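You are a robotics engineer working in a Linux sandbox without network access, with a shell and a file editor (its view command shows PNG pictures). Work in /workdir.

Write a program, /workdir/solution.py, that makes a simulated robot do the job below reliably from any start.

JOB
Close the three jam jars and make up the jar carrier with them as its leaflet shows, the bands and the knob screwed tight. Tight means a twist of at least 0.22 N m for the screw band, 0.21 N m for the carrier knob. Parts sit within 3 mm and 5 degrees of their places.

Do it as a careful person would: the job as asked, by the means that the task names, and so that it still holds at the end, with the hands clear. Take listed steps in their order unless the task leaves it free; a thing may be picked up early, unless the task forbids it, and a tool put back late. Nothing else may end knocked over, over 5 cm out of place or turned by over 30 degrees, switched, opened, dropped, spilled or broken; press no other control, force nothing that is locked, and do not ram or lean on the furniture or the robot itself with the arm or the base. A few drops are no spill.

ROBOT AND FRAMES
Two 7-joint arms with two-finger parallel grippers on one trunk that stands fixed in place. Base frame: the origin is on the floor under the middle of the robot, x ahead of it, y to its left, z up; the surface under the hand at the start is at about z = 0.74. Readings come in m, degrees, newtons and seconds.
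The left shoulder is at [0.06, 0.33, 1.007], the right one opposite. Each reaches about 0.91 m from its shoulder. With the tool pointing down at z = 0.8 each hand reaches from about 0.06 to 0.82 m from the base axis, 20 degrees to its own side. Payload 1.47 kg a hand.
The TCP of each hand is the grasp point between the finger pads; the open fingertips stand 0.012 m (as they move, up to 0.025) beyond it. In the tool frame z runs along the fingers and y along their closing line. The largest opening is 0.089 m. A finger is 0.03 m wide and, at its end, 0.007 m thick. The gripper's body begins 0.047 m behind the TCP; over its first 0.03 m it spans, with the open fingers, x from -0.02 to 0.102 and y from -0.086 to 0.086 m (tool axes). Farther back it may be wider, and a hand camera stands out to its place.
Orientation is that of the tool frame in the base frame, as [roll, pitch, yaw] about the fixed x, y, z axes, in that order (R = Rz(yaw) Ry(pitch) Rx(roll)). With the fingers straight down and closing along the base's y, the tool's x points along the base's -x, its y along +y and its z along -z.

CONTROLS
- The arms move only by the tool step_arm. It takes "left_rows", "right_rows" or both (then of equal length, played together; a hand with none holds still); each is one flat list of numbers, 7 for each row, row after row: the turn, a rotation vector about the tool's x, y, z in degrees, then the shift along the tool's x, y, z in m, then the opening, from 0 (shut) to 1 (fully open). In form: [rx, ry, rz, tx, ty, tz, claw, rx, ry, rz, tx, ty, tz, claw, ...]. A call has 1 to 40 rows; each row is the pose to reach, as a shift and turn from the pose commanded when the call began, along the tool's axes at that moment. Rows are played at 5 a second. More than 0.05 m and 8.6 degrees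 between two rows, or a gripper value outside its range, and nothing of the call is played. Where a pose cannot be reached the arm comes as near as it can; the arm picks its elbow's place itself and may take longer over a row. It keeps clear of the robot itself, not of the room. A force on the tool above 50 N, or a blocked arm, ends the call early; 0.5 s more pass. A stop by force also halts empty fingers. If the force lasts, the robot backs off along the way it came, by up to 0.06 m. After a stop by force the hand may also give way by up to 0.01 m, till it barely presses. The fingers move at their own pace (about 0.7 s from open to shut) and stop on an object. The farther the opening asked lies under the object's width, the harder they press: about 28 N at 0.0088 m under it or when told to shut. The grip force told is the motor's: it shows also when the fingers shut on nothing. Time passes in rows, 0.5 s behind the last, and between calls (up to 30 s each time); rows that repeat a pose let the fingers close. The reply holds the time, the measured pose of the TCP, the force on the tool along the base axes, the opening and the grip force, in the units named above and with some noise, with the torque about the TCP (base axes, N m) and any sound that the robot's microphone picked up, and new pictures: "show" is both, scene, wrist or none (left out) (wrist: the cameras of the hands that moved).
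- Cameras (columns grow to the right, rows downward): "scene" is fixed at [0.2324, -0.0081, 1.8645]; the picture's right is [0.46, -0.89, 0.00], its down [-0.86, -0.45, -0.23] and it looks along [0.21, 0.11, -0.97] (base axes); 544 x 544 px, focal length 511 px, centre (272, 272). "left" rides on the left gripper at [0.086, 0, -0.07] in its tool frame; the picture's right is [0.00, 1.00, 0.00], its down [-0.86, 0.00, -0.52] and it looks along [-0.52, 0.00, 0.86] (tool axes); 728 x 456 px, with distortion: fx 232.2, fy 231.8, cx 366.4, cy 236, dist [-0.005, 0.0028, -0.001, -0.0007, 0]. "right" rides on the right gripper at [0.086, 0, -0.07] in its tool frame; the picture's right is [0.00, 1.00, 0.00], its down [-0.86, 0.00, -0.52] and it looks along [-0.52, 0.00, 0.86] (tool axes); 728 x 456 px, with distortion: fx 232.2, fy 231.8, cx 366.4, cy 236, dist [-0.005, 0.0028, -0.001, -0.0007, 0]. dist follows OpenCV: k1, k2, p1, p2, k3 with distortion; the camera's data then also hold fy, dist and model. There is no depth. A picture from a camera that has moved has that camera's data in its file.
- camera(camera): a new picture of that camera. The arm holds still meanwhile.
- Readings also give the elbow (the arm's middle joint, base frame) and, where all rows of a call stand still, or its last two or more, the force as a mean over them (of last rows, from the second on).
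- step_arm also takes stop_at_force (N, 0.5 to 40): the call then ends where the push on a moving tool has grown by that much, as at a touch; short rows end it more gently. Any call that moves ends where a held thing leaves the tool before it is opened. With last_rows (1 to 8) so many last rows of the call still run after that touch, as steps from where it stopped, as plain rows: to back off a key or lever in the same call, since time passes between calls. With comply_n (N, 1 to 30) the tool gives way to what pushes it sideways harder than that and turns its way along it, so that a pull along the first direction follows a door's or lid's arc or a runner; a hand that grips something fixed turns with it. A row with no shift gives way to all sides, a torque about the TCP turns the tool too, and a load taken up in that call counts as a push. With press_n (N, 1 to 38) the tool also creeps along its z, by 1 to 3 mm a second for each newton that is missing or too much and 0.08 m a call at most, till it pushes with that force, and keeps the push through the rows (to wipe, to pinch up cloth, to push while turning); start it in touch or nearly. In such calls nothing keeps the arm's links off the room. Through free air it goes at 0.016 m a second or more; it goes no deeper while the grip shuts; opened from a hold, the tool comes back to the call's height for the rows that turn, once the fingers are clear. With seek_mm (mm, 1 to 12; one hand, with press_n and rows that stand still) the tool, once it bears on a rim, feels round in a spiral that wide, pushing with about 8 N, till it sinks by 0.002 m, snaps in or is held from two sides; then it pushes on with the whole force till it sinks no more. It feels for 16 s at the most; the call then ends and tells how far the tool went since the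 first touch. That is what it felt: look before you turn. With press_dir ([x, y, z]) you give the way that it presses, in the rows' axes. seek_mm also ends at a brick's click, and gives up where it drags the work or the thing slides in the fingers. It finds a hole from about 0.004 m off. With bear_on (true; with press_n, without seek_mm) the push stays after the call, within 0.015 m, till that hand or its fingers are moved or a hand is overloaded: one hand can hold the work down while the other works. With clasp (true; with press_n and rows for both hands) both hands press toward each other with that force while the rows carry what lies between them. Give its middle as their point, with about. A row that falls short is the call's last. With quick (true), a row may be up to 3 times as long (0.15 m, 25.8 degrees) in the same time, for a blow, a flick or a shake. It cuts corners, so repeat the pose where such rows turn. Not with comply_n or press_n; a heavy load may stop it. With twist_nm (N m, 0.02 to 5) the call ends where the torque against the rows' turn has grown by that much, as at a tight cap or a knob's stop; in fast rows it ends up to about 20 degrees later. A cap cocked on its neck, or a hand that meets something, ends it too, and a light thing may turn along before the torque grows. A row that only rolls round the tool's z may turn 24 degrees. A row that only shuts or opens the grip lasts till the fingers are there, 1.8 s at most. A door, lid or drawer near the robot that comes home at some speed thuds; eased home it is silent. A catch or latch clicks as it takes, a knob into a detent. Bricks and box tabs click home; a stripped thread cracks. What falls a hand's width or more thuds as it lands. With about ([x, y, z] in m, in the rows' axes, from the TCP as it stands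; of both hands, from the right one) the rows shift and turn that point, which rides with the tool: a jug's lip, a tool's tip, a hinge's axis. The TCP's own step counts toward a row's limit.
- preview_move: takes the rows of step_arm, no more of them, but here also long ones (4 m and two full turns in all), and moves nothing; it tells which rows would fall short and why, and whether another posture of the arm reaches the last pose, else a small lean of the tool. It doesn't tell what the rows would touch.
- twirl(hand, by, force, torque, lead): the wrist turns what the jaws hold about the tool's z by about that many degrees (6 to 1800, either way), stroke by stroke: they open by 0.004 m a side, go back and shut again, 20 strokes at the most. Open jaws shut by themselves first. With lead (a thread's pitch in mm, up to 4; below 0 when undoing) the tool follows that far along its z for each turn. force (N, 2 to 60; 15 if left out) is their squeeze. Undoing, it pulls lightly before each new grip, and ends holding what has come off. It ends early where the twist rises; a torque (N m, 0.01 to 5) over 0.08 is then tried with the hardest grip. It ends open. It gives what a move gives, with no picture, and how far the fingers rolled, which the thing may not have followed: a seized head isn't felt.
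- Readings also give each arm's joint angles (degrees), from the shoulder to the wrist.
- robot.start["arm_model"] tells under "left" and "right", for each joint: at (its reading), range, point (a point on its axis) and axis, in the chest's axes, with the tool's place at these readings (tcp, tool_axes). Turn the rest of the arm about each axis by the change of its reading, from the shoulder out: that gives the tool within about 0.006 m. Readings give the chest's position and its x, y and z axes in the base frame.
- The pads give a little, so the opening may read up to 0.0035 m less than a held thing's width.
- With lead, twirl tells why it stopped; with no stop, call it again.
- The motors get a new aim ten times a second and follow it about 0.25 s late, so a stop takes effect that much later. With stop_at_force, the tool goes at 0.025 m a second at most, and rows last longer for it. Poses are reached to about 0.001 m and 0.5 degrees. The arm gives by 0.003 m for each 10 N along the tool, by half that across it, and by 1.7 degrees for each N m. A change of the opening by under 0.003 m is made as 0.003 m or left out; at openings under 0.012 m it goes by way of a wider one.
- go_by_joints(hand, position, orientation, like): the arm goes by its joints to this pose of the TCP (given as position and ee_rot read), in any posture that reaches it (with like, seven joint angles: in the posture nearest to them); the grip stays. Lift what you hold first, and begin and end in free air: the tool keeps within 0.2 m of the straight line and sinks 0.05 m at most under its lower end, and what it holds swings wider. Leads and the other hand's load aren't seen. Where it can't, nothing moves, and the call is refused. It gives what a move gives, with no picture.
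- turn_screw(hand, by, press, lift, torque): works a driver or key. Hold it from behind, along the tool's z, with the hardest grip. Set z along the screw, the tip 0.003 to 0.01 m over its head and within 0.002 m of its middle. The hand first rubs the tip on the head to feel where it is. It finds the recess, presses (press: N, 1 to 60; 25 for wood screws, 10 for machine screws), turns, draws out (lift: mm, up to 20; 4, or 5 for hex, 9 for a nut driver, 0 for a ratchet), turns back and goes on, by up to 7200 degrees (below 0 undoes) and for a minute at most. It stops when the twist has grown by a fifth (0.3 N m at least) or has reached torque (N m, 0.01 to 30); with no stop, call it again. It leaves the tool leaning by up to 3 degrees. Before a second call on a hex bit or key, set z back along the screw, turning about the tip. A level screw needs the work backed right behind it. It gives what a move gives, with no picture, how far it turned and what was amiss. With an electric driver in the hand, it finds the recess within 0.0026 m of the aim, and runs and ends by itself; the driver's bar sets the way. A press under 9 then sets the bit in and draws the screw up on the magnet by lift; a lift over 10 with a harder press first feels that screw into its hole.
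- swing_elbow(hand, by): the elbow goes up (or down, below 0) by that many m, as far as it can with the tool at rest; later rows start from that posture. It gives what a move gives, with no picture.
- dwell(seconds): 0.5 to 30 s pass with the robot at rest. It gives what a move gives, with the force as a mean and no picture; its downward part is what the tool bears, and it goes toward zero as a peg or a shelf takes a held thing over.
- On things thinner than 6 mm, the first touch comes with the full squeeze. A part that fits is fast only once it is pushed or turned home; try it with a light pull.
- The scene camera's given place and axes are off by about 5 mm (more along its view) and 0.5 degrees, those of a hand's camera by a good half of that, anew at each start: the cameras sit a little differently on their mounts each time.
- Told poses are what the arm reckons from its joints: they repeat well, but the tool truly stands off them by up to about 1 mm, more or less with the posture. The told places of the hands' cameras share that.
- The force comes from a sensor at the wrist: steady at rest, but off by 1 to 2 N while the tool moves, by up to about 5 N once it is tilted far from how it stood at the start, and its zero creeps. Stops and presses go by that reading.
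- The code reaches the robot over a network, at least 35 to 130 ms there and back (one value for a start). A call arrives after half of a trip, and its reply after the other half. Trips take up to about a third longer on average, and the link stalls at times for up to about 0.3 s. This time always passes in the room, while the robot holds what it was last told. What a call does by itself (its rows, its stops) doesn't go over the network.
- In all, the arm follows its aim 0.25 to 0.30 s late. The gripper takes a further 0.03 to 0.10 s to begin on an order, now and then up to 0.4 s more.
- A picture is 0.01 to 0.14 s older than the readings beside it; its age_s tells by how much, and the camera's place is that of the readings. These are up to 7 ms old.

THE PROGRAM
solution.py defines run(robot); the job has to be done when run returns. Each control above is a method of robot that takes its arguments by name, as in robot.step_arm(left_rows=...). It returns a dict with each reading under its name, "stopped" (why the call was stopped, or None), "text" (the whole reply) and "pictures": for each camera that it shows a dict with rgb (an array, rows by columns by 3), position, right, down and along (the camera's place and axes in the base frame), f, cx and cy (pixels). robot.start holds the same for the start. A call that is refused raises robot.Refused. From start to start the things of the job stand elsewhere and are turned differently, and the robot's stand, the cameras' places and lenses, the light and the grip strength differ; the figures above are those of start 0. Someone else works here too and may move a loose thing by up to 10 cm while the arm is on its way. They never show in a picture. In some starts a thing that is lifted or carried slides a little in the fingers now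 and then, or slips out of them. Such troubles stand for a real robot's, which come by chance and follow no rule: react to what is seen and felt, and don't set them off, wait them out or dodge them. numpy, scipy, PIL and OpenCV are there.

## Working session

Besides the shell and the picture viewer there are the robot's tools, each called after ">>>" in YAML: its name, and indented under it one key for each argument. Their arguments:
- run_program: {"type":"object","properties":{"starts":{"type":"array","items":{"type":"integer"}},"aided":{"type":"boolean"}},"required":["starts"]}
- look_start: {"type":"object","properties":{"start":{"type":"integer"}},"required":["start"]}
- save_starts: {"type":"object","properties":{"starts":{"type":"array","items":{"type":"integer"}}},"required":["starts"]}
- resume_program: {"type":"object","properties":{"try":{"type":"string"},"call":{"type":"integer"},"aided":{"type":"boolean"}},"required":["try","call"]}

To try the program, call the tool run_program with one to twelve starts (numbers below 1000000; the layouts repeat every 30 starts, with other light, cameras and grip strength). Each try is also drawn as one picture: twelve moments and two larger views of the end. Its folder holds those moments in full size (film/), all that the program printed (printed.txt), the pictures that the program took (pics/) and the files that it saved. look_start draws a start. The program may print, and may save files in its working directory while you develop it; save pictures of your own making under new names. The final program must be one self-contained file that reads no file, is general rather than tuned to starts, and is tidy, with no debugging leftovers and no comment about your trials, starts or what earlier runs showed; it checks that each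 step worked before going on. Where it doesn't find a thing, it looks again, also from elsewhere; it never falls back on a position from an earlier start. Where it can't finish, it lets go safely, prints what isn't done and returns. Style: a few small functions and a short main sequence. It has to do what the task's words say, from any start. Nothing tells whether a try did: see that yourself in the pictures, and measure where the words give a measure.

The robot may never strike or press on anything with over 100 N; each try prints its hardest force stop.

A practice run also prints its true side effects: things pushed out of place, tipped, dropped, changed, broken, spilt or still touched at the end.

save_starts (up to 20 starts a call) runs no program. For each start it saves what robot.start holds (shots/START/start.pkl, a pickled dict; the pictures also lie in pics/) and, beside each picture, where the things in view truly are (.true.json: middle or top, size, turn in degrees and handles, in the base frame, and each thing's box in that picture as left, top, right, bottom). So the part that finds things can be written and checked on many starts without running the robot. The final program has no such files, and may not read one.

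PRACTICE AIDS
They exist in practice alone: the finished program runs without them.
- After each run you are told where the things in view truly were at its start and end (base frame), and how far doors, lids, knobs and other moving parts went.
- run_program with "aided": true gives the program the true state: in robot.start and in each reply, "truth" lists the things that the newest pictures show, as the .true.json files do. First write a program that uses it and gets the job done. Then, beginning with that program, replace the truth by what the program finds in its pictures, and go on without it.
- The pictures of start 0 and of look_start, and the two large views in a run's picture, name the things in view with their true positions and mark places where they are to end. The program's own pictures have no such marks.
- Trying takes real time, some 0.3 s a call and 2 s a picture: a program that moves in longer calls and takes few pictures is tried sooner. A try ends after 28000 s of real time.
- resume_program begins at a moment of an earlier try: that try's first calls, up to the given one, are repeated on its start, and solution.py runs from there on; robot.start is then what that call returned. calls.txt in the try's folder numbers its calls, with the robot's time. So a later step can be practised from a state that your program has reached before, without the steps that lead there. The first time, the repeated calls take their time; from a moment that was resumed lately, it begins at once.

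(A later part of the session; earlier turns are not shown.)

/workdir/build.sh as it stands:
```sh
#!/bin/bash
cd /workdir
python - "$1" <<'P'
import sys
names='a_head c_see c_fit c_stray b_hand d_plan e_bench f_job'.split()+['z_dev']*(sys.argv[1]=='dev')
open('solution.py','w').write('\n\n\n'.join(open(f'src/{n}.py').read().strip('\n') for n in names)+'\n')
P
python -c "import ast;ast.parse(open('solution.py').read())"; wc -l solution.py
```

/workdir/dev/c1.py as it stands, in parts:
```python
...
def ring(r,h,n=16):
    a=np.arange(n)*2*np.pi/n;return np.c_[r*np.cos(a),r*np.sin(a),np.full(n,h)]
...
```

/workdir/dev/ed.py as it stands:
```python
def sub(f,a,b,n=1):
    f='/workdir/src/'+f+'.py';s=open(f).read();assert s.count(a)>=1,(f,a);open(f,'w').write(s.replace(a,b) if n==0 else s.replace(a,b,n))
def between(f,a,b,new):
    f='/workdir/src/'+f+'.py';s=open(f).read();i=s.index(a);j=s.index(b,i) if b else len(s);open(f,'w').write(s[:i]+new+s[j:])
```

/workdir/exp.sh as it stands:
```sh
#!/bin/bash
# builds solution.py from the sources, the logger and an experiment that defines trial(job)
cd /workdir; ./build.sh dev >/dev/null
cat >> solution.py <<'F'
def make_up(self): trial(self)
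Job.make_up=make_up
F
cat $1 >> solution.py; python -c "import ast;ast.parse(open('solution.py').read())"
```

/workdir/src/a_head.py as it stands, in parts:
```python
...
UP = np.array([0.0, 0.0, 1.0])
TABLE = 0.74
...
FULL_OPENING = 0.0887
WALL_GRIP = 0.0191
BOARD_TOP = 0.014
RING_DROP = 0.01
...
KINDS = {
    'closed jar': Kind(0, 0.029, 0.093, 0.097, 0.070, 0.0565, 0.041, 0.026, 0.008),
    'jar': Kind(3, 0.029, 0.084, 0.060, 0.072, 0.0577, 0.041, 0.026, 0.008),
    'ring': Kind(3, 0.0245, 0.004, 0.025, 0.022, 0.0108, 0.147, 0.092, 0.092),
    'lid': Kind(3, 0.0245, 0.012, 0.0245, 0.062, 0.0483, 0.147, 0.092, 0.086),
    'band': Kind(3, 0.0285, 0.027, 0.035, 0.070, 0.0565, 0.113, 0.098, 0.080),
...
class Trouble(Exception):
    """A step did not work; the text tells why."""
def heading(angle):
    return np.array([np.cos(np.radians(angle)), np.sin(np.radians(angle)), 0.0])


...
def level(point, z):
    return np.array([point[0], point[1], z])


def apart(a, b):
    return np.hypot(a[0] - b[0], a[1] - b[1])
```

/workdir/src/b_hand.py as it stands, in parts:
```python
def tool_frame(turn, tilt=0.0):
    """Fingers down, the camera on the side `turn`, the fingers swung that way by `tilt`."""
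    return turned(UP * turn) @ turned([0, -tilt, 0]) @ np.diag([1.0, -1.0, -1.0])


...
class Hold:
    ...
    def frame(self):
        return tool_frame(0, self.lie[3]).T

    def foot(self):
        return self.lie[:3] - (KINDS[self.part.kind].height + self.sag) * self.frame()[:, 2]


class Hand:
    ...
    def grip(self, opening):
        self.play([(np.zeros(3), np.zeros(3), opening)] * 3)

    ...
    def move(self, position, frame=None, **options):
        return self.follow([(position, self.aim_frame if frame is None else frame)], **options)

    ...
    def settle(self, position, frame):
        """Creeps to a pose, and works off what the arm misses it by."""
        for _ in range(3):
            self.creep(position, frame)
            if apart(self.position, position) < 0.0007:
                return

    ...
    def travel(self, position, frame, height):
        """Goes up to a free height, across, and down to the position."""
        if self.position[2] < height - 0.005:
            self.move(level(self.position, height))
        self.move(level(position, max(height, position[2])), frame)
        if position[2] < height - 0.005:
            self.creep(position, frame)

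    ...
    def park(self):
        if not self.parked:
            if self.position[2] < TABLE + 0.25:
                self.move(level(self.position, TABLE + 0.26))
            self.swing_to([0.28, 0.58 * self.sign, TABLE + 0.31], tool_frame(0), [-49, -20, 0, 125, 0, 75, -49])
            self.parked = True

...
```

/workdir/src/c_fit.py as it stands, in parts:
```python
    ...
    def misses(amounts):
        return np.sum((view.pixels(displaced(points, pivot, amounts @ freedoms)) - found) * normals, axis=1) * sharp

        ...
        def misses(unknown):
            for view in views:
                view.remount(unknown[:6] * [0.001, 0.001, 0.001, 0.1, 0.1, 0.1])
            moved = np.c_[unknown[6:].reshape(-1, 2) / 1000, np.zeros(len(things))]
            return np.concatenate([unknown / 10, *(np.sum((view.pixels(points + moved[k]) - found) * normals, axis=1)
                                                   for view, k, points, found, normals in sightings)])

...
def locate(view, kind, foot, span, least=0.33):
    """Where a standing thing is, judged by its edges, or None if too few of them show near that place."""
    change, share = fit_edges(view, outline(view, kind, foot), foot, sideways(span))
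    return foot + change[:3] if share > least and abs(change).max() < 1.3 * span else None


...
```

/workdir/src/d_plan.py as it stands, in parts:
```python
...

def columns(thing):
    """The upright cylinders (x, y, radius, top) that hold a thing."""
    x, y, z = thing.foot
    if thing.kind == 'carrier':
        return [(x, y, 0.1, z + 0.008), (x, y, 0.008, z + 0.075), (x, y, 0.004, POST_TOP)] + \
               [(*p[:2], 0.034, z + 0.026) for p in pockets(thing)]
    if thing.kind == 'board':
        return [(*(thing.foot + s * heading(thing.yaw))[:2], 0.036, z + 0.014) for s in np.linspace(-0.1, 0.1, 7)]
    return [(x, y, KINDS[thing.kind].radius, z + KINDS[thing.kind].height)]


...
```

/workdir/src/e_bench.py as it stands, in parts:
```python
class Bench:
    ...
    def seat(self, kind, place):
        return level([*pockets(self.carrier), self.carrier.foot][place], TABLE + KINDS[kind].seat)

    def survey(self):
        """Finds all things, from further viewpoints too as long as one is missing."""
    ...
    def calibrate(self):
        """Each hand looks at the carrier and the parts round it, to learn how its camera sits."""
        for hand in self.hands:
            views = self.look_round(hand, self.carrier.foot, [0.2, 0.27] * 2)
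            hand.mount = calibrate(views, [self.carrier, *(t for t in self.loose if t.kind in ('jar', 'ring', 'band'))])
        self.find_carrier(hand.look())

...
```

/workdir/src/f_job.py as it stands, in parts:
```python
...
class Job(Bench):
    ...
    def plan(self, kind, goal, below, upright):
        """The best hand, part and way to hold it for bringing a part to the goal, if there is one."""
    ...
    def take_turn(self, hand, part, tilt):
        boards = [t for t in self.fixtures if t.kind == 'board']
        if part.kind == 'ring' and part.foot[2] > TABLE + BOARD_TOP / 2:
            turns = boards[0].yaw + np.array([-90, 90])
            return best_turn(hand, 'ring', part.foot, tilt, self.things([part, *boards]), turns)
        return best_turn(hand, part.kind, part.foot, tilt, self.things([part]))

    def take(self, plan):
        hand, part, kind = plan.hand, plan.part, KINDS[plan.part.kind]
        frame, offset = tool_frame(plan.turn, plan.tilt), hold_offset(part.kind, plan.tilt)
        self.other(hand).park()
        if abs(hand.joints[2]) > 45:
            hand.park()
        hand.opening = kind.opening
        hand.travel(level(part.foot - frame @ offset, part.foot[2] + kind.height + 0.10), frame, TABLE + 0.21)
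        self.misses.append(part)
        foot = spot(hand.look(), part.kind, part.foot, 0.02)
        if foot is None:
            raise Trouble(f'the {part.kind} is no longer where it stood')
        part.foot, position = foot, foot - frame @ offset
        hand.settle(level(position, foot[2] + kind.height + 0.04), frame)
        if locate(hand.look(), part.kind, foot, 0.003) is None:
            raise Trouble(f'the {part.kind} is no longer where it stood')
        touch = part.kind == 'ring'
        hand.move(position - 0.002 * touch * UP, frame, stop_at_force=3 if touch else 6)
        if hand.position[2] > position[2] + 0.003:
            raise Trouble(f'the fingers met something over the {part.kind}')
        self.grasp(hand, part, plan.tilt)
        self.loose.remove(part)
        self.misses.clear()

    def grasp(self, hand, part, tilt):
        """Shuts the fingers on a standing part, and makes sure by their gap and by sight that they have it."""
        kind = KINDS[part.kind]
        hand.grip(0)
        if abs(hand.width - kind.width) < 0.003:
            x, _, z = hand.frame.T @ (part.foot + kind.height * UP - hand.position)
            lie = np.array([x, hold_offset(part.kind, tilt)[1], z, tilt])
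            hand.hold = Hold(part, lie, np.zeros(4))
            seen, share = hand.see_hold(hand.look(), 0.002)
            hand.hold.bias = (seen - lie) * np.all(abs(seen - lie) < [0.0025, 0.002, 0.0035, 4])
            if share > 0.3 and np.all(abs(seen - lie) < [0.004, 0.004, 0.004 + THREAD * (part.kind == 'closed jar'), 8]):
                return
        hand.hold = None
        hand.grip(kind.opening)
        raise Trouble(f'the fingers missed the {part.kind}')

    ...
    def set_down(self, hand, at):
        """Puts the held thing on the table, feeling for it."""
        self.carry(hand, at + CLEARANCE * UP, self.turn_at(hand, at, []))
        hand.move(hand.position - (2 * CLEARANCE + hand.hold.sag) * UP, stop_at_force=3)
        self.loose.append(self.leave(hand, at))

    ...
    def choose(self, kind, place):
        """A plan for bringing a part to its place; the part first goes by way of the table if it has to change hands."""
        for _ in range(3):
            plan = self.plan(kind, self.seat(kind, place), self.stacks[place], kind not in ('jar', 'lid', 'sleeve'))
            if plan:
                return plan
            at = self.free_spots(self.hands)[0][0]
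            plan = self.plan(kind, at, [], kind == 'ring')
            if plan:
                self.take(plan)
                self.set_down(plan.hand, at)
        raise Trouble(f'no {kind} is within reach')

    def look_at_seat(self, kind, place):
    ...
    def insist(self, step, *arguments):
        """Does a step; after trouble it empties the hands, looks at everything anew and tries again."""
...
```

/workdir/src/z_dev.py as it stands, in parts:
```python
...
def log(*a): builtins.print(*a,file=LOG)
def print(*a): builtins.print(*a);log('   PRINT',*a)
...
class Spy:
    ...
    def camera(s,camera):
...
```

View /workdir/t.png

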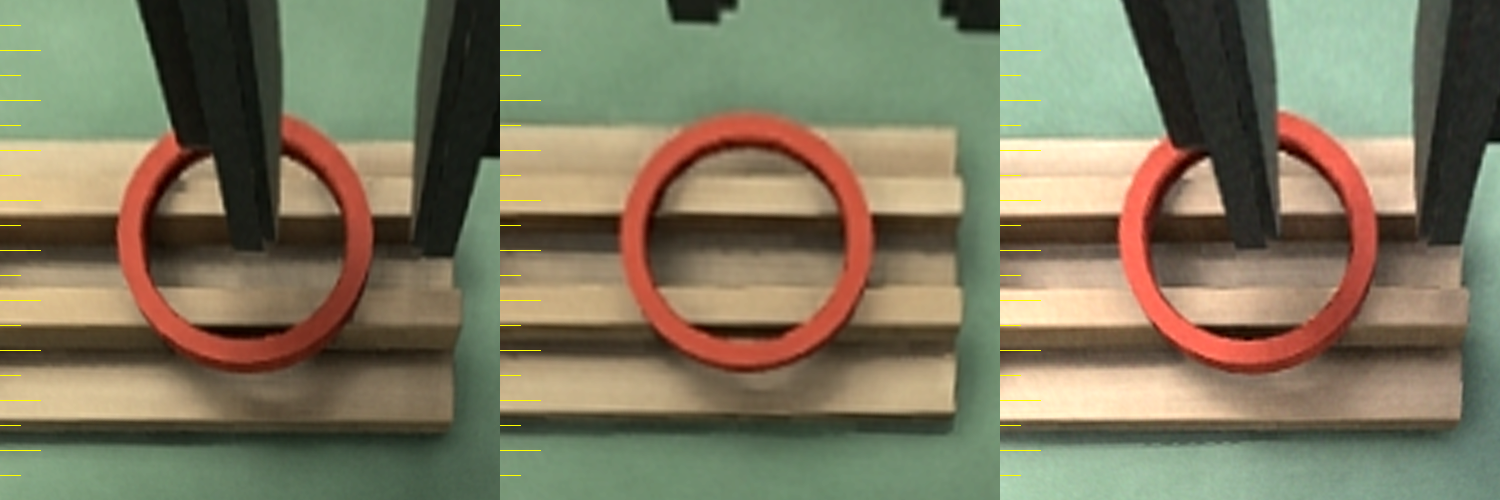

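```bash
cd /workdir && PYTHONPATH=dev python - <<'E'
from ed import *
sub('a_head','''WALL_GRIP = 0.0191
''','''FINGERTIP = 0.025
WALL_GRIP = 0.0191
''')
sub('b_hand','''        return self.lie[:3] - (KINDS[self.part.kind].height + self.sag) * self.frame()[:, 2]
''','''        """The lowest point under the thing's middle; of a ring, that is level with the fingertips."""
        foot = self.lie[:3] - (KINDS[self.part.kind].height + self.sag) * self.frame()[:, 2]
        return level(foot, max(foot[2], FINGERTIP)) if self.part.kind == 'ring' else foot
''')
sub('f_job','''        if part.kind == 'ring' and part.foot[2] > TABLE + BOARD_TOP / 2:
            turns = boards[0].yaw + np.array([-90, 90])
''','''        if on_ribs(part):
            turns = boards[0].yaw + np.array([0, 180])
''')
sub('d_plan','''def columns(thing):''','''def on_ribs(part):
    return part.kind == 'ring' and part.foot[2] > TABLE + BOARD_TOP / 2


def columns(thing):''')
sub('f_job','''        self.grasp(hand, part, plan.tilt)
        self.loose.remove(part)
        self.misses.clear()
''','''        if on_ribs(part):
            self.draw_off_rib(hand, part, position, frame)
        self.grasp(hand, part, plan.tilt)
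        self.loose.remove(part)
        self.misses.clear()

    def draw_off_rib(self, hand, ring, position, frame):
        """Draws a ring aside till the fingers can sink past the rib, to have more than their tips on its wall."""
        aside = -0.0125 * frame[:, 1]
        hand.grip(0)
        hand.settle(position + aside + 0.001 * UP, frame)
        ring.foot = ring.foot + aside
        hand.grip(0.015)
        hand.move(position + aside - 0.005 * UP, frame, stop_at_force=3)
''')
sub('c_fit','''    return foot + change[:3] if share > least and abs(change).max() < 1.3 * span else None
''','''    clear = share > least * (0.6 if kind == 'lid' else 1)
    return foot + change[:3] if clear and abs(change).max() < 1.3 * span else None
''')
sub('f_job','''                self.set_down(plan.hand, at)
        raise Trouble(f'no {kind} is within reach')''','''                self.set_down(plan.hand, at)
        self.misses += 2 * [t for t in self.loose if t.kind == kind]
        raise Trouble(f'no {kind} can be taken as it stands')''')
E
cat > exp/ring1.py <<'E'
def trial(job):
    job.survey();job.calibrate()
    for kind in ('jar','ring'):
        supply = np.mean([t.foot for t in job.loose if t.kind == kind], axis=0)
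        for place in sorted(range(3), key=lambda k: -apart(job.seat(kind, k), supply)):
            job.insist(job.fit,kind,place)
E
./exp.sh exp/ring1.py; cat runs/02[5-9]*/log.txt runs/030*/log.txt runs/03[89]*/log.txt | grep -E 'LOC lid (spot<)?take' | grep -o 'share [0-9.]*' | sort | uniq -c | head -24 | tr '\n' ';'
```

```text
      1 share 0.00;      1 share 0.02;      2 share 0.04;      1 share 0.11;      2 share 0.30;      1 share 0.32;      3 share 0.34;      2 share 0.40;      1 share 0.41;      1 share 0.42;     10 share 0.43;      2 share 0.44;      3 share 0.45;      1 share 0.46;      4 share 0.47;      5 share 0.49;      1 share 0.50;      6 share 0.51;      2 share 0.52;      6 share 0.53;      5 share 0.54;      6 share 0.55;      3 share 0.56;      9 share 0.57;
```

>>> run_program:
  starts: [126,106]
  aided: true

```text
start 126: the program ran to its end; ended at 1667 s after 686 calls; force stops 0; side effects: none; picture: runs/040_start126/film.png
truly, at the start (base frame, m): jar carrier middle [0.502, 0.133, 0.813], turned 88.0 degrees; glass-top jar middle [0.735, 0.117, 0.782], turned -122.0 degrees; sealing ring middle [0.465, -0.063, 0.756], turned -98.0 degrees; glass disc lid middle [0.637, -0.178, 0.746], turned -98.0 degrees; glass-top jar middle [0.551, 0.32, 0.782], turned 89.0 degrees; sealing ring middle [0.454, -0.144, 0.756], turned -98.0 degrees; glass disc lid middle [0.7, -0.104, 0.746], turned -102.0 degrees; glass-top jar middle [0.66, 0.315, 0.782], turned 138.0 degrees; sealing ring middle [0.443, -0.225, 0.756], turned -98.0 degrees; glass disc lid middle [0.575, -0.287, 0.746], turned 71.0 degrees; wooden sleeve middle [0.584, -0.005, 0.77], turned -138.0 degrees; screw band middle [0.674, 0.224, 0.753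], turned 10.0 degrees; screw band middle [0.485, 0.42, 0.753], turned 148.0 degrees; screw band middle [0.813, 0.433, 0.753], turned 121.0 degrees; carrier knob middle [0.756, 0.017, 0.755], turned -77.0 degrees; ribbed drying board middle [0.454, -0.144, 0.747], turned -98.0 degrees
truly, at the end (base frame, m): jar carrier middle [0.502, 0.133, 0.813], turned 88.0 degrees; glass-top jar middle [0.563, 0.131, 0.79], turned -103.0 degrees; sealing ring middle [0.564, 0.131, 0.824], turned 52.0 degrees; glass disc lid middle [0.637, -0.178, 0.746], turned -98.0 degrees; glass-top jar middle [0.47, 0.08, 0.79], turned -32.0 degrees; sealing ring middle [0.469, 0.081, 0.824], turned 128.0 degrees; glass disc lid middle [0.7, -0.104, 0.746], turned -102.0 degrees; glass-top jar middle [0.474, 0.188, 0.79], turned -113.0 degrees; sealing ring middle [0.474, 0.188, 0.824], turned -97.0 degrees; glass disc lid middle [0.575, -0.287, 0.746], turned 71.0 degrees; wooden sleeve middle [0.584, -0.005, 0.77], turned -138.0 degrees; screw band middle [0.674, 0.224, 0.753], turned 10.0 degrees; screw band middle [0.485, 0.42, 0.753], turned 148.0 degrees; screw band middle [0.813, 0.433, 0.753], turned 121.0 degrees; carrier knob middle [0.747, 0.014, 0.754], turned -73.0 degrees
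Looking again: the ring lies askew in the fingers
Looking again: the fingers missed the ring
Looking again: the ring is no longer where it stood
Looking again: the ring slipped out of the fingers
Looking again: the ring slipped out of the fingers
Looking again: no ring can be taken as it stands
Looking again: no ring can be taken as it stands
Looking again: no ring can be taken as it stands
Looking again: no ring can be taken as it stands
Looking again: no ring can be taken as it stands
Looking again: no ring can be taken as it stands
The carrier is made up; the bands and the knob are tight.

start 106: the program ran to its end; ended at 747 s after 326 calls; force stops 0; side effects: none; picture: runs/040_start106/film.png
truly, at the start (base frame, m): jar carrier middle [0.509, 0.107, 0.813], turned -87.0 degrees; glass-top jar middle [0.34, 0.136, 0.782], turned -104.0 degrees; sealing ring middle [0.457, -0.073, 0.756], turned -97.0 degrees; glass disc lid middle [0.67, 0.113, 0.746], turned 143.0 degrees; glass-top jar middle [0.544, 0.394, 0.782], turned 42.0 degrees; sealing ring middle [0.447, -0.154, 0.756], turned -97.0 degrees; glass disc lid middle [0.335, -0.272, 0.746], turned 32.0 degrees; glass-top jar middle [0.36, 0.278, 0.782], turned 94.0 degrees; sealing ring middle [0.438, -0.235, 0.756], turned -97.0 degrees; glass disc lid middle [0.539, -0.306, 0.746], turned 155.0 degrees; wooden sleeve middle [0.657, -0.059, 0.77], turned 19.0 degrees; screw band middle [0.649, 0.283, 0.753], turned -147.0 degrees; screw band middle [0.692, 0.398, 0.753], turned -112.0 degrees; screw band middle [0.602, 0.512, 0.753], turned -96.0 degrees; carrier knob middle [0.327, -0.062, 0.755], turned -168.0 degrees; ribbed drying board middle [0.447, -0.154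, 0.747], turned -97.0 degrees
truly, at the end (base frame, m): jar carrier middle [0.509, 0.107, 0.813], turned -87.0 degrees; glass-top jar middle [0.448, 0.103, 0.79], turned 105.0 degrees; sealing ring middle [0.448, 0.103, 0.824], turned -30.0 degrees; glass disc lid middle [0.67, 0.113, 0.746], turned 143.0 degrees; glass-top jar middle [0.536, 0.164, 0.79], turned 92.0 degrees; sealing ring middle [0.544, 0.055, 0.824], turned -136.0 degrees; glass disc lid middle [0.335, -0.272, 0.746], turned 32.0 degrees; glass-top jar middle [0.544, 0.056, 0.79], turned 44.0 degrees; sealing ring middle [0.537, 0.163, 0.824], turned -124.0 degrees; glass disc lid middle [0.539, -0.306, 0.746], turned 155.0 degrees; wooden sleeve middle [0.657, -0.059, 0.77], turned 19.0 degrees; screw band middle [0.649, 0.283, 0.753], turned -147.0 degrees; screw band middle [0.692, 0.398, 0.753], turned -112.0 degrees; screw band middle [0.602, 0.512, 0.753], turned -96.0 degrees; carrier knob middle [0.327, -0.062, 0.755], turned -168.0 degrees
Looking again: the fingers missed the ring
Looking again: the ring is no longer where it stood
Looking again: the ring lies askew in the fingers
The carrier is made up; the bands and the knob are tight.
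```

```bash
cd /workdir && for s in 106 126; do grep -E 'draw_off_rib|HOLD ring.* 0.002 |PRINT|SHORT ring|LOC ring.*check_seated|grip<grasp|left the tool|STRAY|GRIP' runs/040_start$s/log.txt | awk '/draw_off/{f=1} f' | sed -E 's/array//g; s/ +/ /g; s/\[-?1[78][0-9.]+, [^]]*\]//; s/ q [-0-9]+ [-0-9]+//; s/draw_off_rib/dor/; s/stopped in.*STOP.*/STOP/' | cut -c1-135 | head -48; echo; done
```

```text
232.0 r grip<dor<take [0.4566, -0.2377, 0.7789]  F [-0.2, 0.1, 0.5] T 0.0 w 0.0108 
235.1 r grip<dor<take [0.4441, -0.2362, 0.7799]  F [-0.1, -0.2, 0.4] T 0.01 w 0.0148 
236.1 r move<dor<take [0.4445, -0.236, 0.7792]  F [0.0, -0.2, 0.2] T 0.01 w 0.0148 STOP
237.6 r grip<grasp<take [0.4445, -0.236, 0.7792]  F [-0.1, -0.2, 0.3] T 0.01 w 0.0108 
 HOLD ring grasp<take 0.002 [ 0.1 1.2 4.2 -3.5] share 0.40 TRUE (([0.5, 0.4, 0. ]), 15)
239.2 r grip<grasp<take [0.4445, -0.236, 0.7792]  F [0.0, -0.3, 0.3] T 0.01 w 0.0224 
 PRINT Looking again: the fingers missed the ring
 PRINT Looking again: the ring is no longer where it stood
 STRAY ring near [ 0.42 -0.24 0.75] fit [ 0.4213 -0.2341 0.7551] [-0.44 0.05 0.89] tilt 27 misfit 0.00 TRUE (([-0.7, -0.1, 1.1]), 28)
 GRIP right (([ 0.4409, -0.2377, 0.783 ]), 80, 0, 0)
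 GRIP left (([ 0.4409, -0.2377, 0.783 ]), 80, 0, 0)
530.0 r grip<grasp<take [0.6083, -0.1729, 0.7652]  F [-0.3, -0.1, 0.4] T 0.01 w 0.0108 
 HOLD ring grasp<take 0.002 [ 0.5 0.1 -0.5 0.1] share 0.79 TRUE (([0.6, 0.1, 0. ]), 0)
 HOLD ring review_hold<bring 0.002 [ 0.4 0.1 -0.3 -0.2] share 0.82 TRUE (([ 0.6, -0.1, 0.6]), 0)
 HOLD ring review_hold<put_on 0.002 [ 0.7 0.4 -0.3 -0.1] share 0.79 TRUE (([0.8, 0.7, 0.1]), 0)
 SHORT ring -0.1
 LOC ring <lambda><check_seated<fit [0.5364 0.1625 0.822 ] share 0.71 moved [ 0.6 -0.9] ERR [-0.6 -0.5 0. ] 0
578.0 l grip<dor<take [0.4382, -0.0704, 0.7788]  F [-0.5, 0.2, 0.8] T -0.01 w 0.0108 
581.0 l grip<dor<take [0.4514, -0.0711, 0.78]  F [-0.7, 0.2, 0.8] T -0.01 w 0.0148 
582.1 l move<dor<take [0.4511, -0.0712, 0.779]  F [-0.8, 0.4, 0.8] T -0.01 w 0.0148 STOP
583.5 l grip<grasp<take [0.4511, -0.0712, 0.779]  F [-0.7, 0.5, 0.8] T -0.01 w 0.0108 
 HOLD ring grasp<take 0.002 [-0.2 -0.3 -0.1 0.4] share 0.75 TRUE (([0.6, 0. , 0. ]), 0)
 HOLD ring review_hold<bring 0.002 [-0.4 -0.4 0.8 1.2] share 0.68 TRUE (([ 1. , 0. , -0.8]), 0)
 HOLD ring review_hold<put_on 0.002 [-0.5 -0.3 0.6 3.6] share 0.64 TRUE (([-0.1, 0.5, 0. ]), 3)
 SHORT ring -0.2
 LOC ring <lambda><check_seated<fit [0.4472 0.1048 0.822 ] share 0.68 moved [1.1 1.2] ERR [-0.8 1.8 0. ] 0
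627.6 r grip<dor<take [0.469, -0.1567, 0.779]  F [-0.1, -0.1, 0.3] T 0.01 w 0.0108 
630.4 r grip<dor<take [0.4563, -0.1559, 0.7801]  F [0.0, 0.0, 0.2] T 0.01 w 0.0148 
631.5 r move<dor<take [0.457, -0.1557, 0.779]  F [-0.2, 0.0, 0.6] T 0.0 w 0.0148 STOP
633.0 r grip<grasp<take [0.4569, -0.1557, 0.779]  F [0.0, 0.1, 0.0] T 0.0 w 0.0108 
 HOLD ring grasp<take 0.002 [2.1 1.8 1.5 1.2] share 0.34 TRUE (([-0.2, 0. , 0. ]), 13)
 HOLD ring review_hold<bring 0.002 [-7.1 -3.3 3.9 -1.8] share 0.26 TRUE (([ 0.5, 0.1, -0.1]), 13)
 PRINT Looking again: the ring lies askew in the fingers
714.1 r grip<grasp<take [0.4972, -0.4607, 0.7652]  F [-0.2, -0.1, 0.1] T 0.01 w 0.0108 
 HOLD ring grasp<take 0.002 [ 1.1 0.5 -0.7 0.9] share 0.84 TRUE (([ 1.3, -0. , 0. ]), 1)
 HOLD ring review_hold<bring 0.002 [-0. -0. 0.1 0.1] share 0.81 TRUE (([ 0.5, -0.3, -0.3]), 1)
 HOLD ring review_hold<put_on 0.002 [-0.1 -0.1 -0. 0.3] share 0.82 TRUE (([ 0.8, 0.6, -0.6]), 1)
 SHORT ring -0.2
 LOC ring <lambda><check_seated<fit [0.5446 0.0553 0.822 ] share 0.73 moved [0.6 0.2] ERR [0.6 0.3 0. ] 0
 PRINT The carrier is made up; the bands and the knob are tight.

226.9 r grip<dor<take [0.4619, -0.2262, 0.7794]  F [-0.2, 0.1, 0.5] T 0.0 w 0.0108 
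229.8 r grip<dor<take [0.4493, -0.2258, 0.7796]  F [0.3, 0.2, -0.2] T 0.0 w 0.0148 
230.8 r move<dor<take [0.4497, -0.2257, 0.7796]  F [0.2, 0.3, -0.2] T 0.01 w 0.0148 STOP
232.2 r grip<grasp<take [0.4497, -0.2257, 0.7796]  F [0.2, 0.3, -0.2] T 0.01 w 0.0108 
 HOLD ring grasp<take 0.002 [ 0.3 -0.6 -1.3 3.5] share 0.36 TRUE (([-0.6, 0.4, -0. ]), 7)
 HOLD ring review_hold<bring 0.002 [-1. 0.1 0.6 -0.6] share 0.47 TRUE (([-0.4, 0.1, -0.8]), 7)
 HOLD ring review_hold<put_on 0.002 [-3. -0.3 5.1 -2.5] share 0.38 TRUE (([ 0.1, 0.8, -0.6]), 7)
 PRINT Looking again: the ring lies askew in the fingers
328.3 r grip<grasp<take [0.4974, -0.4598, 0.7655]  F [0.0, 0.3, 0.1] T 0.01 w 0.0108 
 HOLD ring grasp<take 0.002 [ 0.6 -0.3 -0.3 0.4] share 0.86 TRUE (([ 0., -0., 0.]), 0)
 HOLD ring review_hold<bring 0.002 [ 0. 0.5 -0.4 1.9] share 0.79 TRUE (([-0.5, 0.2, -0.5]), 3)
 HOLD ring review_hold<put_on 0.002 [-0.2 0.7 0.3 2.7] share 0.85 TRUE (([0.3, 0.9, 0.6]), 2)
 SHORT ring 0.2
 LOC ring <lambda><check_seated<fit [0.4741 0.1879 0.822 ] share 0.79 moved [-0.1 -0.4] ERR [ 0.1 -0.1 0. ] 0
377.3 l grip<dor<take [0.4484, -0.0601, 0.7781]  F [0.7, -0.4, 0.1] T -0.02 w 0.0108 
380.2 l grip<dor<take [0.4609, -0.0615, 0.7802]  F [0.1, -0.4, -0.4] T -0.02 w 0.0148 
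381.2 l move<dor<take [0.4612, -0.0616, 0.7784]  F [-0.2, -0.3, 0.4] T -0.01 w 0.0148 STOP
382.6 l grip<grasp<take [0.4612, -0.0616, 0.7784]  F [0.2, -0.4, -0.4] T -0.01 w 0.0108 
 HOLD ring grasp<take 0.002 [-1.5 -2.1 4. -2.3] share 0.27 TRUE (([1.3, 1. , 1. ]), 20)
384.1 l grip<grasp<take [0.4612, -0.0616, 0.7784]  F [0.1, -0.3, 0.0] T -0.01 w 0.0216 
 PRINT Looking again: the fingers missed the ring
 PRINT Looking again: the ring is no longer where it stood
 STRAY ring near [ 0.48 -0.06 0.75] fit [ 0.4808 -0.0645 0.7541] [ 0.42 -0.03 0.91] tilt 25 misfit 0.00 TRUE (([0.8, 0.5, 0.1]), 28)
 GRIP right (([ 0.4607, -0.0647, 0.7815]), 90, 0, 0)
 GRIP left (([ 0.4607, -0.0647, 0.7815]), 90, 0, 0)
648.7 r grip<grasp<take [0.5982, -0.4356, 0.7656]  F [0.3, 0.1, 0.2] T 0.03 w 0.0108 
 HOLD ring grasp<take 0.002 [ 0.6 0.1 -0.2 0.3] share 0.89 TRUE (([-0.2, 1.4, -0. ]), 0)
657.5 r carry<bring<put_on [0.6889, -0.0725, 0.7905]  F [0.3, 0.1, 0.3] T 0.02 w 0.0 STOP
 PRINT Looking again: the ring slipped out of the fingers
721.0 r grip<dor<take [0.4709, -0.1451, 0.7787]  F [-1.0, 0.0, 3.2] T 0.01 w 0.0108 
723.9 r grip<dor<take [0.4595, -0.1442, 0.7795]  F [0.6, 0.1, 0.3] T 0.02 w 0.0148 
724.9 r move<dor<take [0.4599, -0.1441, 0.7793]  F [0.1, -0.2, 1.9] T 0.03 w 0.0148 STOP
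726.3 r grip<grasp<take [0.4598, -0.1441, 0.7793]  F [0.6, 0.0, 0.2] T 0.02 w 0.0108 
 HOLD ring grasp<take 0.002 [-0.1 -0.6 0.5 -0.4] share 0.66 TRUE None
 HOLD ring review_hold<bring 0.002 [-0.4 0.3 0.9 0.2] share 0.74 TRUE None
738.0 r carry<bring<put_on [0.6156, 0.0616, 0.8705]  F [0.4, -0.1, 0.1] T 0.02 w 0.0 STOP
 PRINT Looking again: the ring slipped out of the fingers
802.4 r grip<grasp<take [0.7052, -0.0418, 0.7656]  F [0.5, -0.2, 0.2] T 0.03 w 0.0108 
 HOLD ring grasp<take 0.002 [ 1. -0.2 -0.6 -0.5] share 0.74 TRUE (([ 0.2, -0.1, -0. ]), 180)
 HOLD ring review_hold<bring 0.002 [-0.6 0.6 0.2 0.5] share 0.77 TRUE (([ 0.2, 0. , -0.2]), 180)
 HOLD ring review_hold<put_on 0.002 [-0.2 0.4 0.1 0.7] share 0.77 TRUE (([ 0.3, 0.7, -0.2]), 180)
 SHORT ring -0.4
 LOC ring <lambda><check_seated<fit [0.5635 0.1311 0.822 ] share 0.66 moved [-0. 1.2] ERR [-0.5 0.1 0. ] 180
 PRINT Looking again: no ring can be taken as it stands
 STRAY ring near [0.8 0.03 0.75] fit [0.7976 0.0256 0.7433] [0.02 0.12 0.99] tilt 7 misfit 0.04 TRUE (([1.6, 1.6, 1.3]), 0)
 GRIP left None
 GRIP right None
 PRINT Looking again: no ring can be taken as it stands
```

```bash
cd /workdir && PYTHONPATH=dev python - <<'E'
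from ed import *
between('f_job','''    def draw_off_rib(self''','''    def grasp(self''','''    def straddle_rib(self, hand, ring, position, frame):
        """Shifts a ring's wall onto a rib and sinks the fingers on both sides of that, to hold it by more than their tips."""
        aside = -0.0075 * frame[:, 1]
        hand.grip(0)
        hand.settle(position + aside + 0.001 * UP, frame)
        ring.foot = ring.foot + aside
        hand.grip(0.015)
        hand.move(position + aside - 0.005 * UP, frame, stop_at_force=3)

''')
sub('f_job','self.draw_off_rib(','self.straddle_rib(')
E
grep -n -A12 'def straddle_rib' src/f_job.py | tail -5; ./exp.sh exp/ring1.py;  grep -E 'STRAY|GRIP|PRINT|STOP.*|stand_up' runs/040_start126/log.txt | awk '/no ring can/{f=1} f' | sed -E 's/array//g; s/ +/ /g; s/stopped in.*STOP.*/STOP/' | cut -c1-150 | tail -22
```

```text
67-
68-    def grasp(self, hand, part, tilt):
69-        """Shuts the fingers on a standing part, and makes sure by their gap and by sight that they have it."""
70-        kind = KINDS[part.kind]
71-        hand.grip(0)
 PRINT Looking again: no ring can be taken as it stands
 STRAY ring near [0.8 0.03 0.75] fit [0.7982 0.0249 0.7422] [0.06 0.11 0.99] tilt 7 misfit 0.04 TRUE (([2.2, 0.9, 0.2]), 0)
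 GRIP left None
 GRIP right None
 PRINT Looking again: no ring can be taken as it stands
 STRAY ring near [0.8 0.03 0.75] fit [0.7976 0.0255 0.7432] [0.06 0.11 0.99] tilt 7 misfit 0.04 TRUE (([1.6, 1.5, 1.2]), 0)
 GRIP left (([0.7826, 0.0075, 0.7677]), 340, 20, 20)
 GRIP right None
1544.5 l move<travel<stand_up [0.7166, 0.0637, 0.9504] [176.6, 3.3, 112.8] F [0.1, 0.8, 0.6] T -0.02 w 0.022 q -12 132 
1549.3 l move<travel<stand_up [0.7828, 0.0075, 0.9503] [179.7, -23.0, -19.9] F [-0.1, 1.1, 1.3] T -0.06 w 0.022 q 6 7 
1559.6 l move<stand_up<rescue [0.7826, 0.0076, 0.7678] [-179.9, -20.2, -19.9] F [0.6, 0.5, 2.5] T -0.05 w 0.022 q 5 8 
1561.7 l grip<stand_up<rescue [0.7826, 0.0079, 0.7676] [-179.8, -20.2, -19.9] F [-0.5, 1.7, 3.1] T -0.01 w 0.0048 q 5 8 
1570.6 l carry<stand_up<rescue [0.5917, 0.3072, 0.822] [-180.0, -19.6, 0.0] F [0.1, 0.6, 1.0] T -0.03 w 0.0044 q 4 8 
1571.8 l carry<stand_up<rescue [0.5919, 0.3072, 0.8217] [-180.0, -19.6, 0.0] F [0.0, 0.6, 0.9] T -0.03 w 0.0044 q 4 8 
1572.7 l stand_up<rescue<fit [0.5919, 0.3072, 0.8218] [-180.0, -19.6, 0.0] F [0.0, 0.5, 1.0] T -0.02 w 0.0044 q 4 8 left hand out of reach, approached
1580.8 l carry<set_down<stand_up [0.5918, 0.3072, 0.8217] [-179.8, -20.0, -0.1] F [0.2, 0.5, 1.1] T -0.02 w 0.0044 q 3 9 
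1583.8 l move<set_down<stand_up [0.5917, 0.307, 0.7696] [-179.7, -20.0, -0.1] F [0.0, 0.4, 1.5] T 0.01 w 0.0044 q 0 11 STOP
1589.8 l move<park<stand_up [0.5913, 0.2791, 1.0003] [-179.8, -20.0, 0.0] F [0.4, 0.4, 1.3] T -0.02 w 0.0168 q 2 8 
1591.8 l swing_to<park<stand_up [0.2797, 0.5803, 1.05] [-179.8, -0.1, 0.3] F [0.2, 0.8, 0.8] T 0.0 w 0.0168 q -1 -48 
1636.6 l move<take<fit [0.5852, 0.2849, 0.7646] [179.8, 0.0, -0.1] F [0.3, 0.8, 1.9] T 0.0 w 0.0224 q 26 19 STOP
1660.4 l move<lower<put_on [0.4598, 0.0636, 0.8566] [-179.9, -0.1, -29.9] F [0.0, 0.8, 1.9] T 0.0 w 0.0108 q 40 13 STOP
 PRINT The carrier is made up; the bands and the knob are tight.
```

>>> run_program:
  starts: [126,106]
  aided: true

```text
start 126: the program ran to its end; ended at 354 s after 169 calls; force stops 0; side effects: none; picture: runs/041_start126/film.png
truly, at the start (base frame, m): jar carrier middle [0.502, 0.133, 0.813], turned 88.0 degrees; glass-top jar middle [0.735, 0.117, 0.782], turned -122.0 degrees; sealing ring middle [0.465, -0.063, 0.756], turned -98.0 degrees; glass disc lid middle [0.637, -0.178, 0.746], turned -98.0 degrees; glass-top jar middle [0.551, 0.32, 0.782], turned 89.0 degrees; sealing ring middle [0.454, -0.144, 0.756], turned -98.0 degrees; glass disc lid middle [0.7, -0.104, 0.746], turned -102.0 degrees; glass-top jar middle [0.66, 0.315, 0.782], turned 138.0 degrees; sealing ring middle [0.443, -0.225, 0.756], turned -98.0 degrees; glass disc lid middle [0.575, -0.287, 0.746], turned 71.0 degrees; wooden sleeve middle [0.584, -0.005, 0.77], turned -138.0 degrees; screw band middle [0.674, 0.224, 0.753], turned 10.0 degrees; screw band middle [0.485, 0.42, 0.753], turned 148.0 degrees; screw band middle [0.813, 0.433, 0.753], turned 121.0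 degrees; carrier knob middle [0.756, 0.017, 0.755], turned -77.0 degrees; ribbed drying board middle [0.454, -0.144, 0.747], turned -98.0 degrees
truly, at the end (base frame, m): jar carrier middle [0.474, 0.204, 0.813], turned 87.0 degrees; glass-top jar middle [0.537, 0.201, 0.79], turned -102.0 degrees; sealing ring middle [0.447, 0.259, 0.824], turned 65.0 degrees; glass disc lid middle [0.637, -0.178, 0.746], turned -98.0 degrees; glass-top jar middle [0.441, 0.152, 0.79], turned -31.0 degrees; sealing ring middle [0.537, 0.2, 0.824], turned -22.0 degrees; glass disc lid middle [0.7, -0.104, 0.746], turned -102.0 degrees; glass-top jar middle [0.446, 0.259, 0.79], turned -113.0 degrees; sealing ring middle [0.441, 0.152, 0.824], turned -33.0 degrees; glass disc lid middle [0.575, -0.287, 0.746], turned 71.0 degrees; wooden sleeve middle [0.584, -0.005, 0.77], turned -138.0 degrees; screw band middle [0.674, 0.224, 0.753], turned 10.0 degrees; screw band middle [0.485, 0.42, 0.753], turned 148.0 degrees; screw band middle [0.813, 0.433, 0.753], turned 121.0 degrees; carrier knob middle [0.756, 0.017, 0.755], turned -77.0 degrees
The carrier is made up; the bands and the knob are tight.

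start 106: the program ran to its end; ended at 379 s after 174 calls; force stops 0; side effects: none; picture: runs/041_start106/film.png
truly, at the start (base frame, m): jar carrier middle [0.509, 0.107, 0.813], turned -87.0 degrees; glass-top jar middle [0.34, 0.136, 0.782], turned -104.0 degrees; sealing ring middle [0.457, -0.073, 0.756], turned -97.0 degrees; glass disc lid middle [0.67, 0.113, 0.746], turned 143.0 degrees; glass-top jar middle [0.544, 0.394, 0.782], turned 42.0 degrees; sealing ring middle [0.447, -0.154, 0.756], turned -97.0 degrees; glass disc lid middle [0.335, -0.272, 0.746], turned 32.0 degrees; glass-top jar middle [0.36, 0.278, 0.782], turned 94.0 degrees; sealing ring middle [0.438, -0.235, 0.756], turned -97.0 degrees; glass disc lid middle [0.539, -0.306, 0.746], turned 155.0 degrees; wooden sleeve middle [0.657, -0.059, 0.77], turned 19.0 degrees; screw band middle [0.649, 0.283, 0.753], turned -147.0 degrees; screw band middle [0.692, 0.398, 0.753], turned -112.0 degrees; screw band middle [0.602, 0.512, 0.753], turned -96.0 degrees; carrier knob middle [0.327, -0.062, 0.755], turned -168.0 degrees; ribbed drying board middle [0.447, -0.154, 0.747], turned -97.0 degrees
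truly, at the end (base frame, m): jar carrier middle [0.509, 0.107, 0.813], turned -87.0 degrees; glass-top jar middle [0.447, 0.102, 0.79], turned 101.0 degrees; sealing ring middle [0.448, 0.102, 0.824], turned -22.0 degrees; glass disc lid middle [0.67, 0.113, 0.746], turned 143.0 degrees; glass-top jar middle [0.536, 0.164, 0.79], turned 93.0 degrees; sealing ring middle [0.544, 0.055, 0.824], turned -135.0 degrees; glass disc lid middle [0.335, -0.272, 0.746], turned 32.0 degrees; glass-top jar middle [0.544, 0.056, 0.79], turned 44.0 degrees; sealing ring middle [0.536, 0.164, 0.824], turned -130.0 degrees; glass disc lid middle [0.539, -0.306, 0.746], turned 155.0 degrees; wooden sleeve middle [0.657, -0.059, 0.77], turned 19.0 degrees; screw band middle [0.649, 0.283, 0.753], turned -147.0 degrees; screw band middle [0.692, 0.398, 0.753], turned -112.0 degrees; screw band middle [0.602, 0.512, 0.753], turned -96.0 degrees; carrier knob middle [0.327, -0.062, 0.755], turned -168.0 degrees
The carrier is made up; the bands and the knob are tight.
```

```bash
cd /workdir && cat > dev/rg.sh <<'E'
for r in runs/$1; do grep -E 'move<straddle|HOLD ring.* 0.002 |PRINT|SHORT ring|LOC ring.*check_seated|grip<grasp|left the tool|STRAY|GRIP' $r/log.txt | awk '/straddle/{f=1} f' | grep -v '<bring 0' | sed -E 's/array//g; s/ +/ /g; s/\[-?1[78][0-9.]+, [^]]*\]//; s/ q [-0-9]+ [-0-9]+//; s/straddle_rib/sr/; s/stopped in.*STOP.*/STOP/' | cut -c1-135 | head -48; echo; done
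E
bash dev/rg.sh '041*'
```

```text
240.3 r move<sr<take [0.4488, -0.2374, 0.7736]  F [-0.4, -0.1, 0.5] T 0.01 w 0.0148 
241.8 r grip<grasp<take [0.449, -0.2372, 0.7737]  F [-0.1, -0.2, 0.5] T 0.02 w 0.0104 
 HOLD ring grasp<take 0.002 [ 0.4 0.1 -0.9 0.5] share 0.73 TRUE (([-0., -0., -0.]), 0)
 HOLD ring review_hold<put_on 0.002 [-0.1 0. -4.7 -0.4] share 0.77 TRUE (([ 0.1, -0.3, -4.9]), 0)
 SHORT ring 0.1
 LOC ring <lambda><check_seated<fit [0.5363 0.1639 0.822 ] share 0.70 moved [0.4 0.8] ERR [ 0.3 -0.1 0. ] 0
295.0 l move<sr<take [0.4462, -0.071, 0.7742]  F [0.0, -0.4, 0.5] T 0.0 w 0.0148 
296.4 l grip<grasp<take [0.4462, -0.071, 0.7743]  F [-0.1, -0.4, 0.5] T 0.0 w 0.0104 
 HOLD ring grasp<take 0.002 [ 0.7 -0. -0.2 -0.1] share 0.78 TRUE (([ 1.3, 0.1, -0. ]), 0)
 HOLD ring review_hold<put_on 0.002 [-0.9 -0.7 0.7 1. ] share 0.67 TRUE (([ 0.5, -0.2, -0.5]), 0)
 SHORT ring -0.3
 LOC ring <lambda><check_seated<fit [0.4475 0.1028 0.822 ] share 0.66 moved [ 0.8 -0.4] ERR [-0.5 0.8 0. ] 0
347.0 r move<sr<take [0.4593, -0.1558, 0.7784]  F [-0.1, -0.4, 0.4] T 0.01 w 0.0144 STOP
348.4 r grip<grasp<take [0.4594, -0.1558, 0.7788]  F [0.2, -0.2, 1.4] T 0.01 w 0.0108 
 HOLD ring grasp<take 0.002 [-0.1 0.1 -1. -0. ] share 0.78 TRUE (([-0.3, 0.5, 0. ]), 0)
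 HOLD ring review_hold<put_on 0.002 [-0.1 -0. 0.2 0.3] share 0.84 TRUE (([-0.6, 0.3, -0.5]), 1)
 SHORT ring 0.1
 LOC ring <lambda><check_seated<fit [0.5434 0.055 0.822 ] share 0.75 moved [0.9 0.3] ERR [-0.6 -0. 0. ] 0
 PRINT The carrier is made up; the bands and the knob are tight.

221.8 l move<sr<take [0.4547, -0.061, 0.7782]  F [-0.2, 0.0, 0.3] T -0.01 w 0.0148 STOP
223.2 l grip<grasp<take [0.4546, -0.061, 0.7783]  F [-0.3, -0.3, -0.1] T -0.01 w 0.0108 
 HOLD ring grasp<take 0.002 [ 0.6 0.2 -0.1 0.3] share 0.79 TRUE (([ 1.1, 0.5, -0. ]), 0)
 HOLD ring review_hold<put_on 0.002 [ 0.6 0.1 -0.9 -0.5] share 0.75 TRUE (([-0. , -0.2, -0.1]), 1)
 SHORT ring -0.5
 LOC ring <lambda><check_seated<fit [0.4474 0.2592 0.822 ] share 0.78 moved [ 1.3 -0.8] ERR [0.4 0.2 0. ] 0
272.4 l move<sr<take [0.4402, -0.1414, 0.7782]  F [-0.4, -0.3, 0.3] T 0.0 w 0.0148 STOP
273.8 l grip<grasp<take [0.4402, -0.1414, 0.7782]  F [-0.3, -0.4, -0.1] T 0.0 w 0.0108 
 HOLD ring grasp<take 0.002 [-0.2 -0.1 0.1 0.4] share 0.79 TRUE (([0.1, 0.1, 0. ]), 0)
 HOLD ring review_hold<put_on 0.002 [ 0.1 0.4 -0.2 -0.3] share 0.73 TRUE (([-0.8, 1.5, 0.5]), 0)
 SHORT ring -0.5
 LOC ring <lambda><check_seated<fit [0.5369 0.2007 0.822 ] share 0.67 moved [ 0.7 -0.6] ERR [-0.1 0.7 0. ] 0
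322.9 l move<sr<take [0.4304, -0.2239, 0.7781]  F [0.0, -0.1, -0.1] T -0.01 w 0.0148 STOP
324.3 l grip<grasp<take [0.4304, -0.2239, 0.778]  F [-0.1, -0.2, -0.5] T -0.01 w 0.0108 
 HOLD ring grasp<take 0.002 [ 0.5 -0. 0.2 0.4] share 0.79 TRUE (([ 1.7, 0.3, -0. ]), 0)
 HOLD ring review_hold<put_on 0.002 [ 0.3 -0. 0.6 0.3] share 0.77 TRUE (([1.2, 0.1, 0.6]), 0)
 SHORT ring -0.4
 LOC ring <lambda><check_seated<fit [0.4407 0.1528 0.822 ] share 0.75 moved [0.3 0.7] ERR [-0.3 0.8 0. ] 0
 PRINT The carrier is made up; the bands and the knob are tight.
```

```bash
cd /workdir && cat > exp/rib1.py <<'E'
def trial(job):
    for h in job.hands: h.park()
    job.robot.camera(camera='scene');T=LAST['T']
    b=[t for t in T if t['kind']=='board'][0];h=job.hands[1]
    frame=tool_frame(b['yaw']+180);c=level(b['centre'],0.779)+0.041*heading(b['yaw'])
    for op in (0.0125,0.015):
        h.opening=op;h.travel(c+0.01*UP,frame,TABLE+0.1);h.grip(op);out=[]
        for u in np.arange(0.005,0.0171,0.001):
            p=c+u*frame[:,1];h.move(level(h.position,0.7805));h.settle(p+0.0015*UP,frame);a=(h.position-c)@frame[:,1]
            h.move(p-0.006*UP,frame,stop_at_force=3);out.append('%.1f:%.1f'%(a*1000,(0.779-h.position[2])*1000))
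        print(op,h.width,*out)
E
./exp.sh exp/rib1.py
```

```text
(no output)
```

>>> run_program:
  starts: [126]
  aided: true

```text
start 126: the program crashed; ended at 6 s after 3 calls; force stops 0; side effects: none; picture: runs/042_start126/film.png
truly, at the start (base frame, m): jar carrier middle [0.502, 0.133, 0.813], turned 88.0 degrees; glass-top jar middle [0.735, 0.117, 0.782], turned -122.0 degrees; sealing ring middle [0.465, -0.063, 0.756], turned -98.0 degrees; glass disc lid middle [0.637, -0.178, 0.746], turned -98.0 degrees; glass-top jar middle [0.551, 0.32, 0.782], turned 89.0 degrees; sealing ring middle [0.454, -0.144, 0.756], turned -98.0 degrees; glass disc lid middle [0.7, -0.104, 0.746], turned -102.0 degrees; glass-top jar middle [0.66, 0.315, 0.782], turned 138.0 degrees; sealing ring middle [0.443, -0.225, 0.756], turned -98.0 degrees; glass disc lid middle [0.575, -0.287, 0.746], turned 71.0 degrees; wooden sleeve middle [0.584, -0.005, 0.77], turned -138.0 degrees; screw band middle [0.674, 0.224, 0.753], turned 10.0 degrees; screw band middle [0.485, 0.42, 0.753], turned 148.0 degrees; screw band middle [0.813, 0.433, 0.753], turned 121.0 degrees; carrier knob middle [0.756, 0.017, 0.755], turned -77.0 degrees; ribbed drying board middle [0.454, -0.144, 0.747], turned -98.0 degrees
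truly, at the end (base frame, m): jar carrier middle [0.502, 0.133, 0.813], turned 88.0 degrees; glass-top jar middle [0.735, 0.117, 0.782], turned -122.0 degrees; sealing ring middle [0.465, -0.063, 0.756], turned -98.0 degrees; glass disc lid middle [0.637, -0.178, 0.746], turned -98.0 degrees; glass-top jar middle [0.551, 0.32, 0.782], turned 89.0 degrees; sealing ring middle [0.454, -0.144, 0.756], turned -98.0 degrees; glass disc lid middle [0.7, -0.104, 0.746], turned -102.0 degrees; glass-top jar middle [0.66, 0.315, 0.782], turned 138.0 degrees; sealing ring middle [0.443, -0.225, 0.756], turned -98.0 degrees; glass disc lid middle [0.575, -0.287, 0.746], turned 71.0 degrees; wooden sleeve middle [0.584, -0.005, 0.77], turned -138.0 degrees; screw band middle [0.674, 0.224, 0.753], turned 10.0 degrees; screw band middle [0.485, 0.42, 0.753], turned 148.0 degrees; screw band middle [0.813, 0.433, 0.753], turned 121.0 degrees; carrier knob middle [0.756, 0.017, 0.755], turned -77.0 degrees
Traceback (most recent call last):
  File "solution.py", line 1450, in run
    try: _run(Spy(robot))
         ~~~~^^^^^^^^^^^^
  File "solution.py", line 1363, in run
    job.make_up()
    ~~~~~~~~~~~^^
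  File "solution.py", line 1453, in make_up
    def make_up(self): trial(self)
                       ~~~~~^^^^^^
  File "solution.py", line 1458, in trial
    b=[t for t in T if t['kind']=='board'][0];h=job.hands[1]
      ~~~~~~~~~~~~~~~~~~~~~~~~~~~~~~~~~~~~^^^
IndexError: list index out of range
```

```bash
cd /workdir && sed -i "s/b=\[t for t in T if t\['kind'\]=='board'\]\[0\]/b=[t for t in job.robot.start['truth'] if 'board' in t['name']][0]/" exp/rib1.py && ./exp.sh exp/rib1.py
```

```text
(no output)
```

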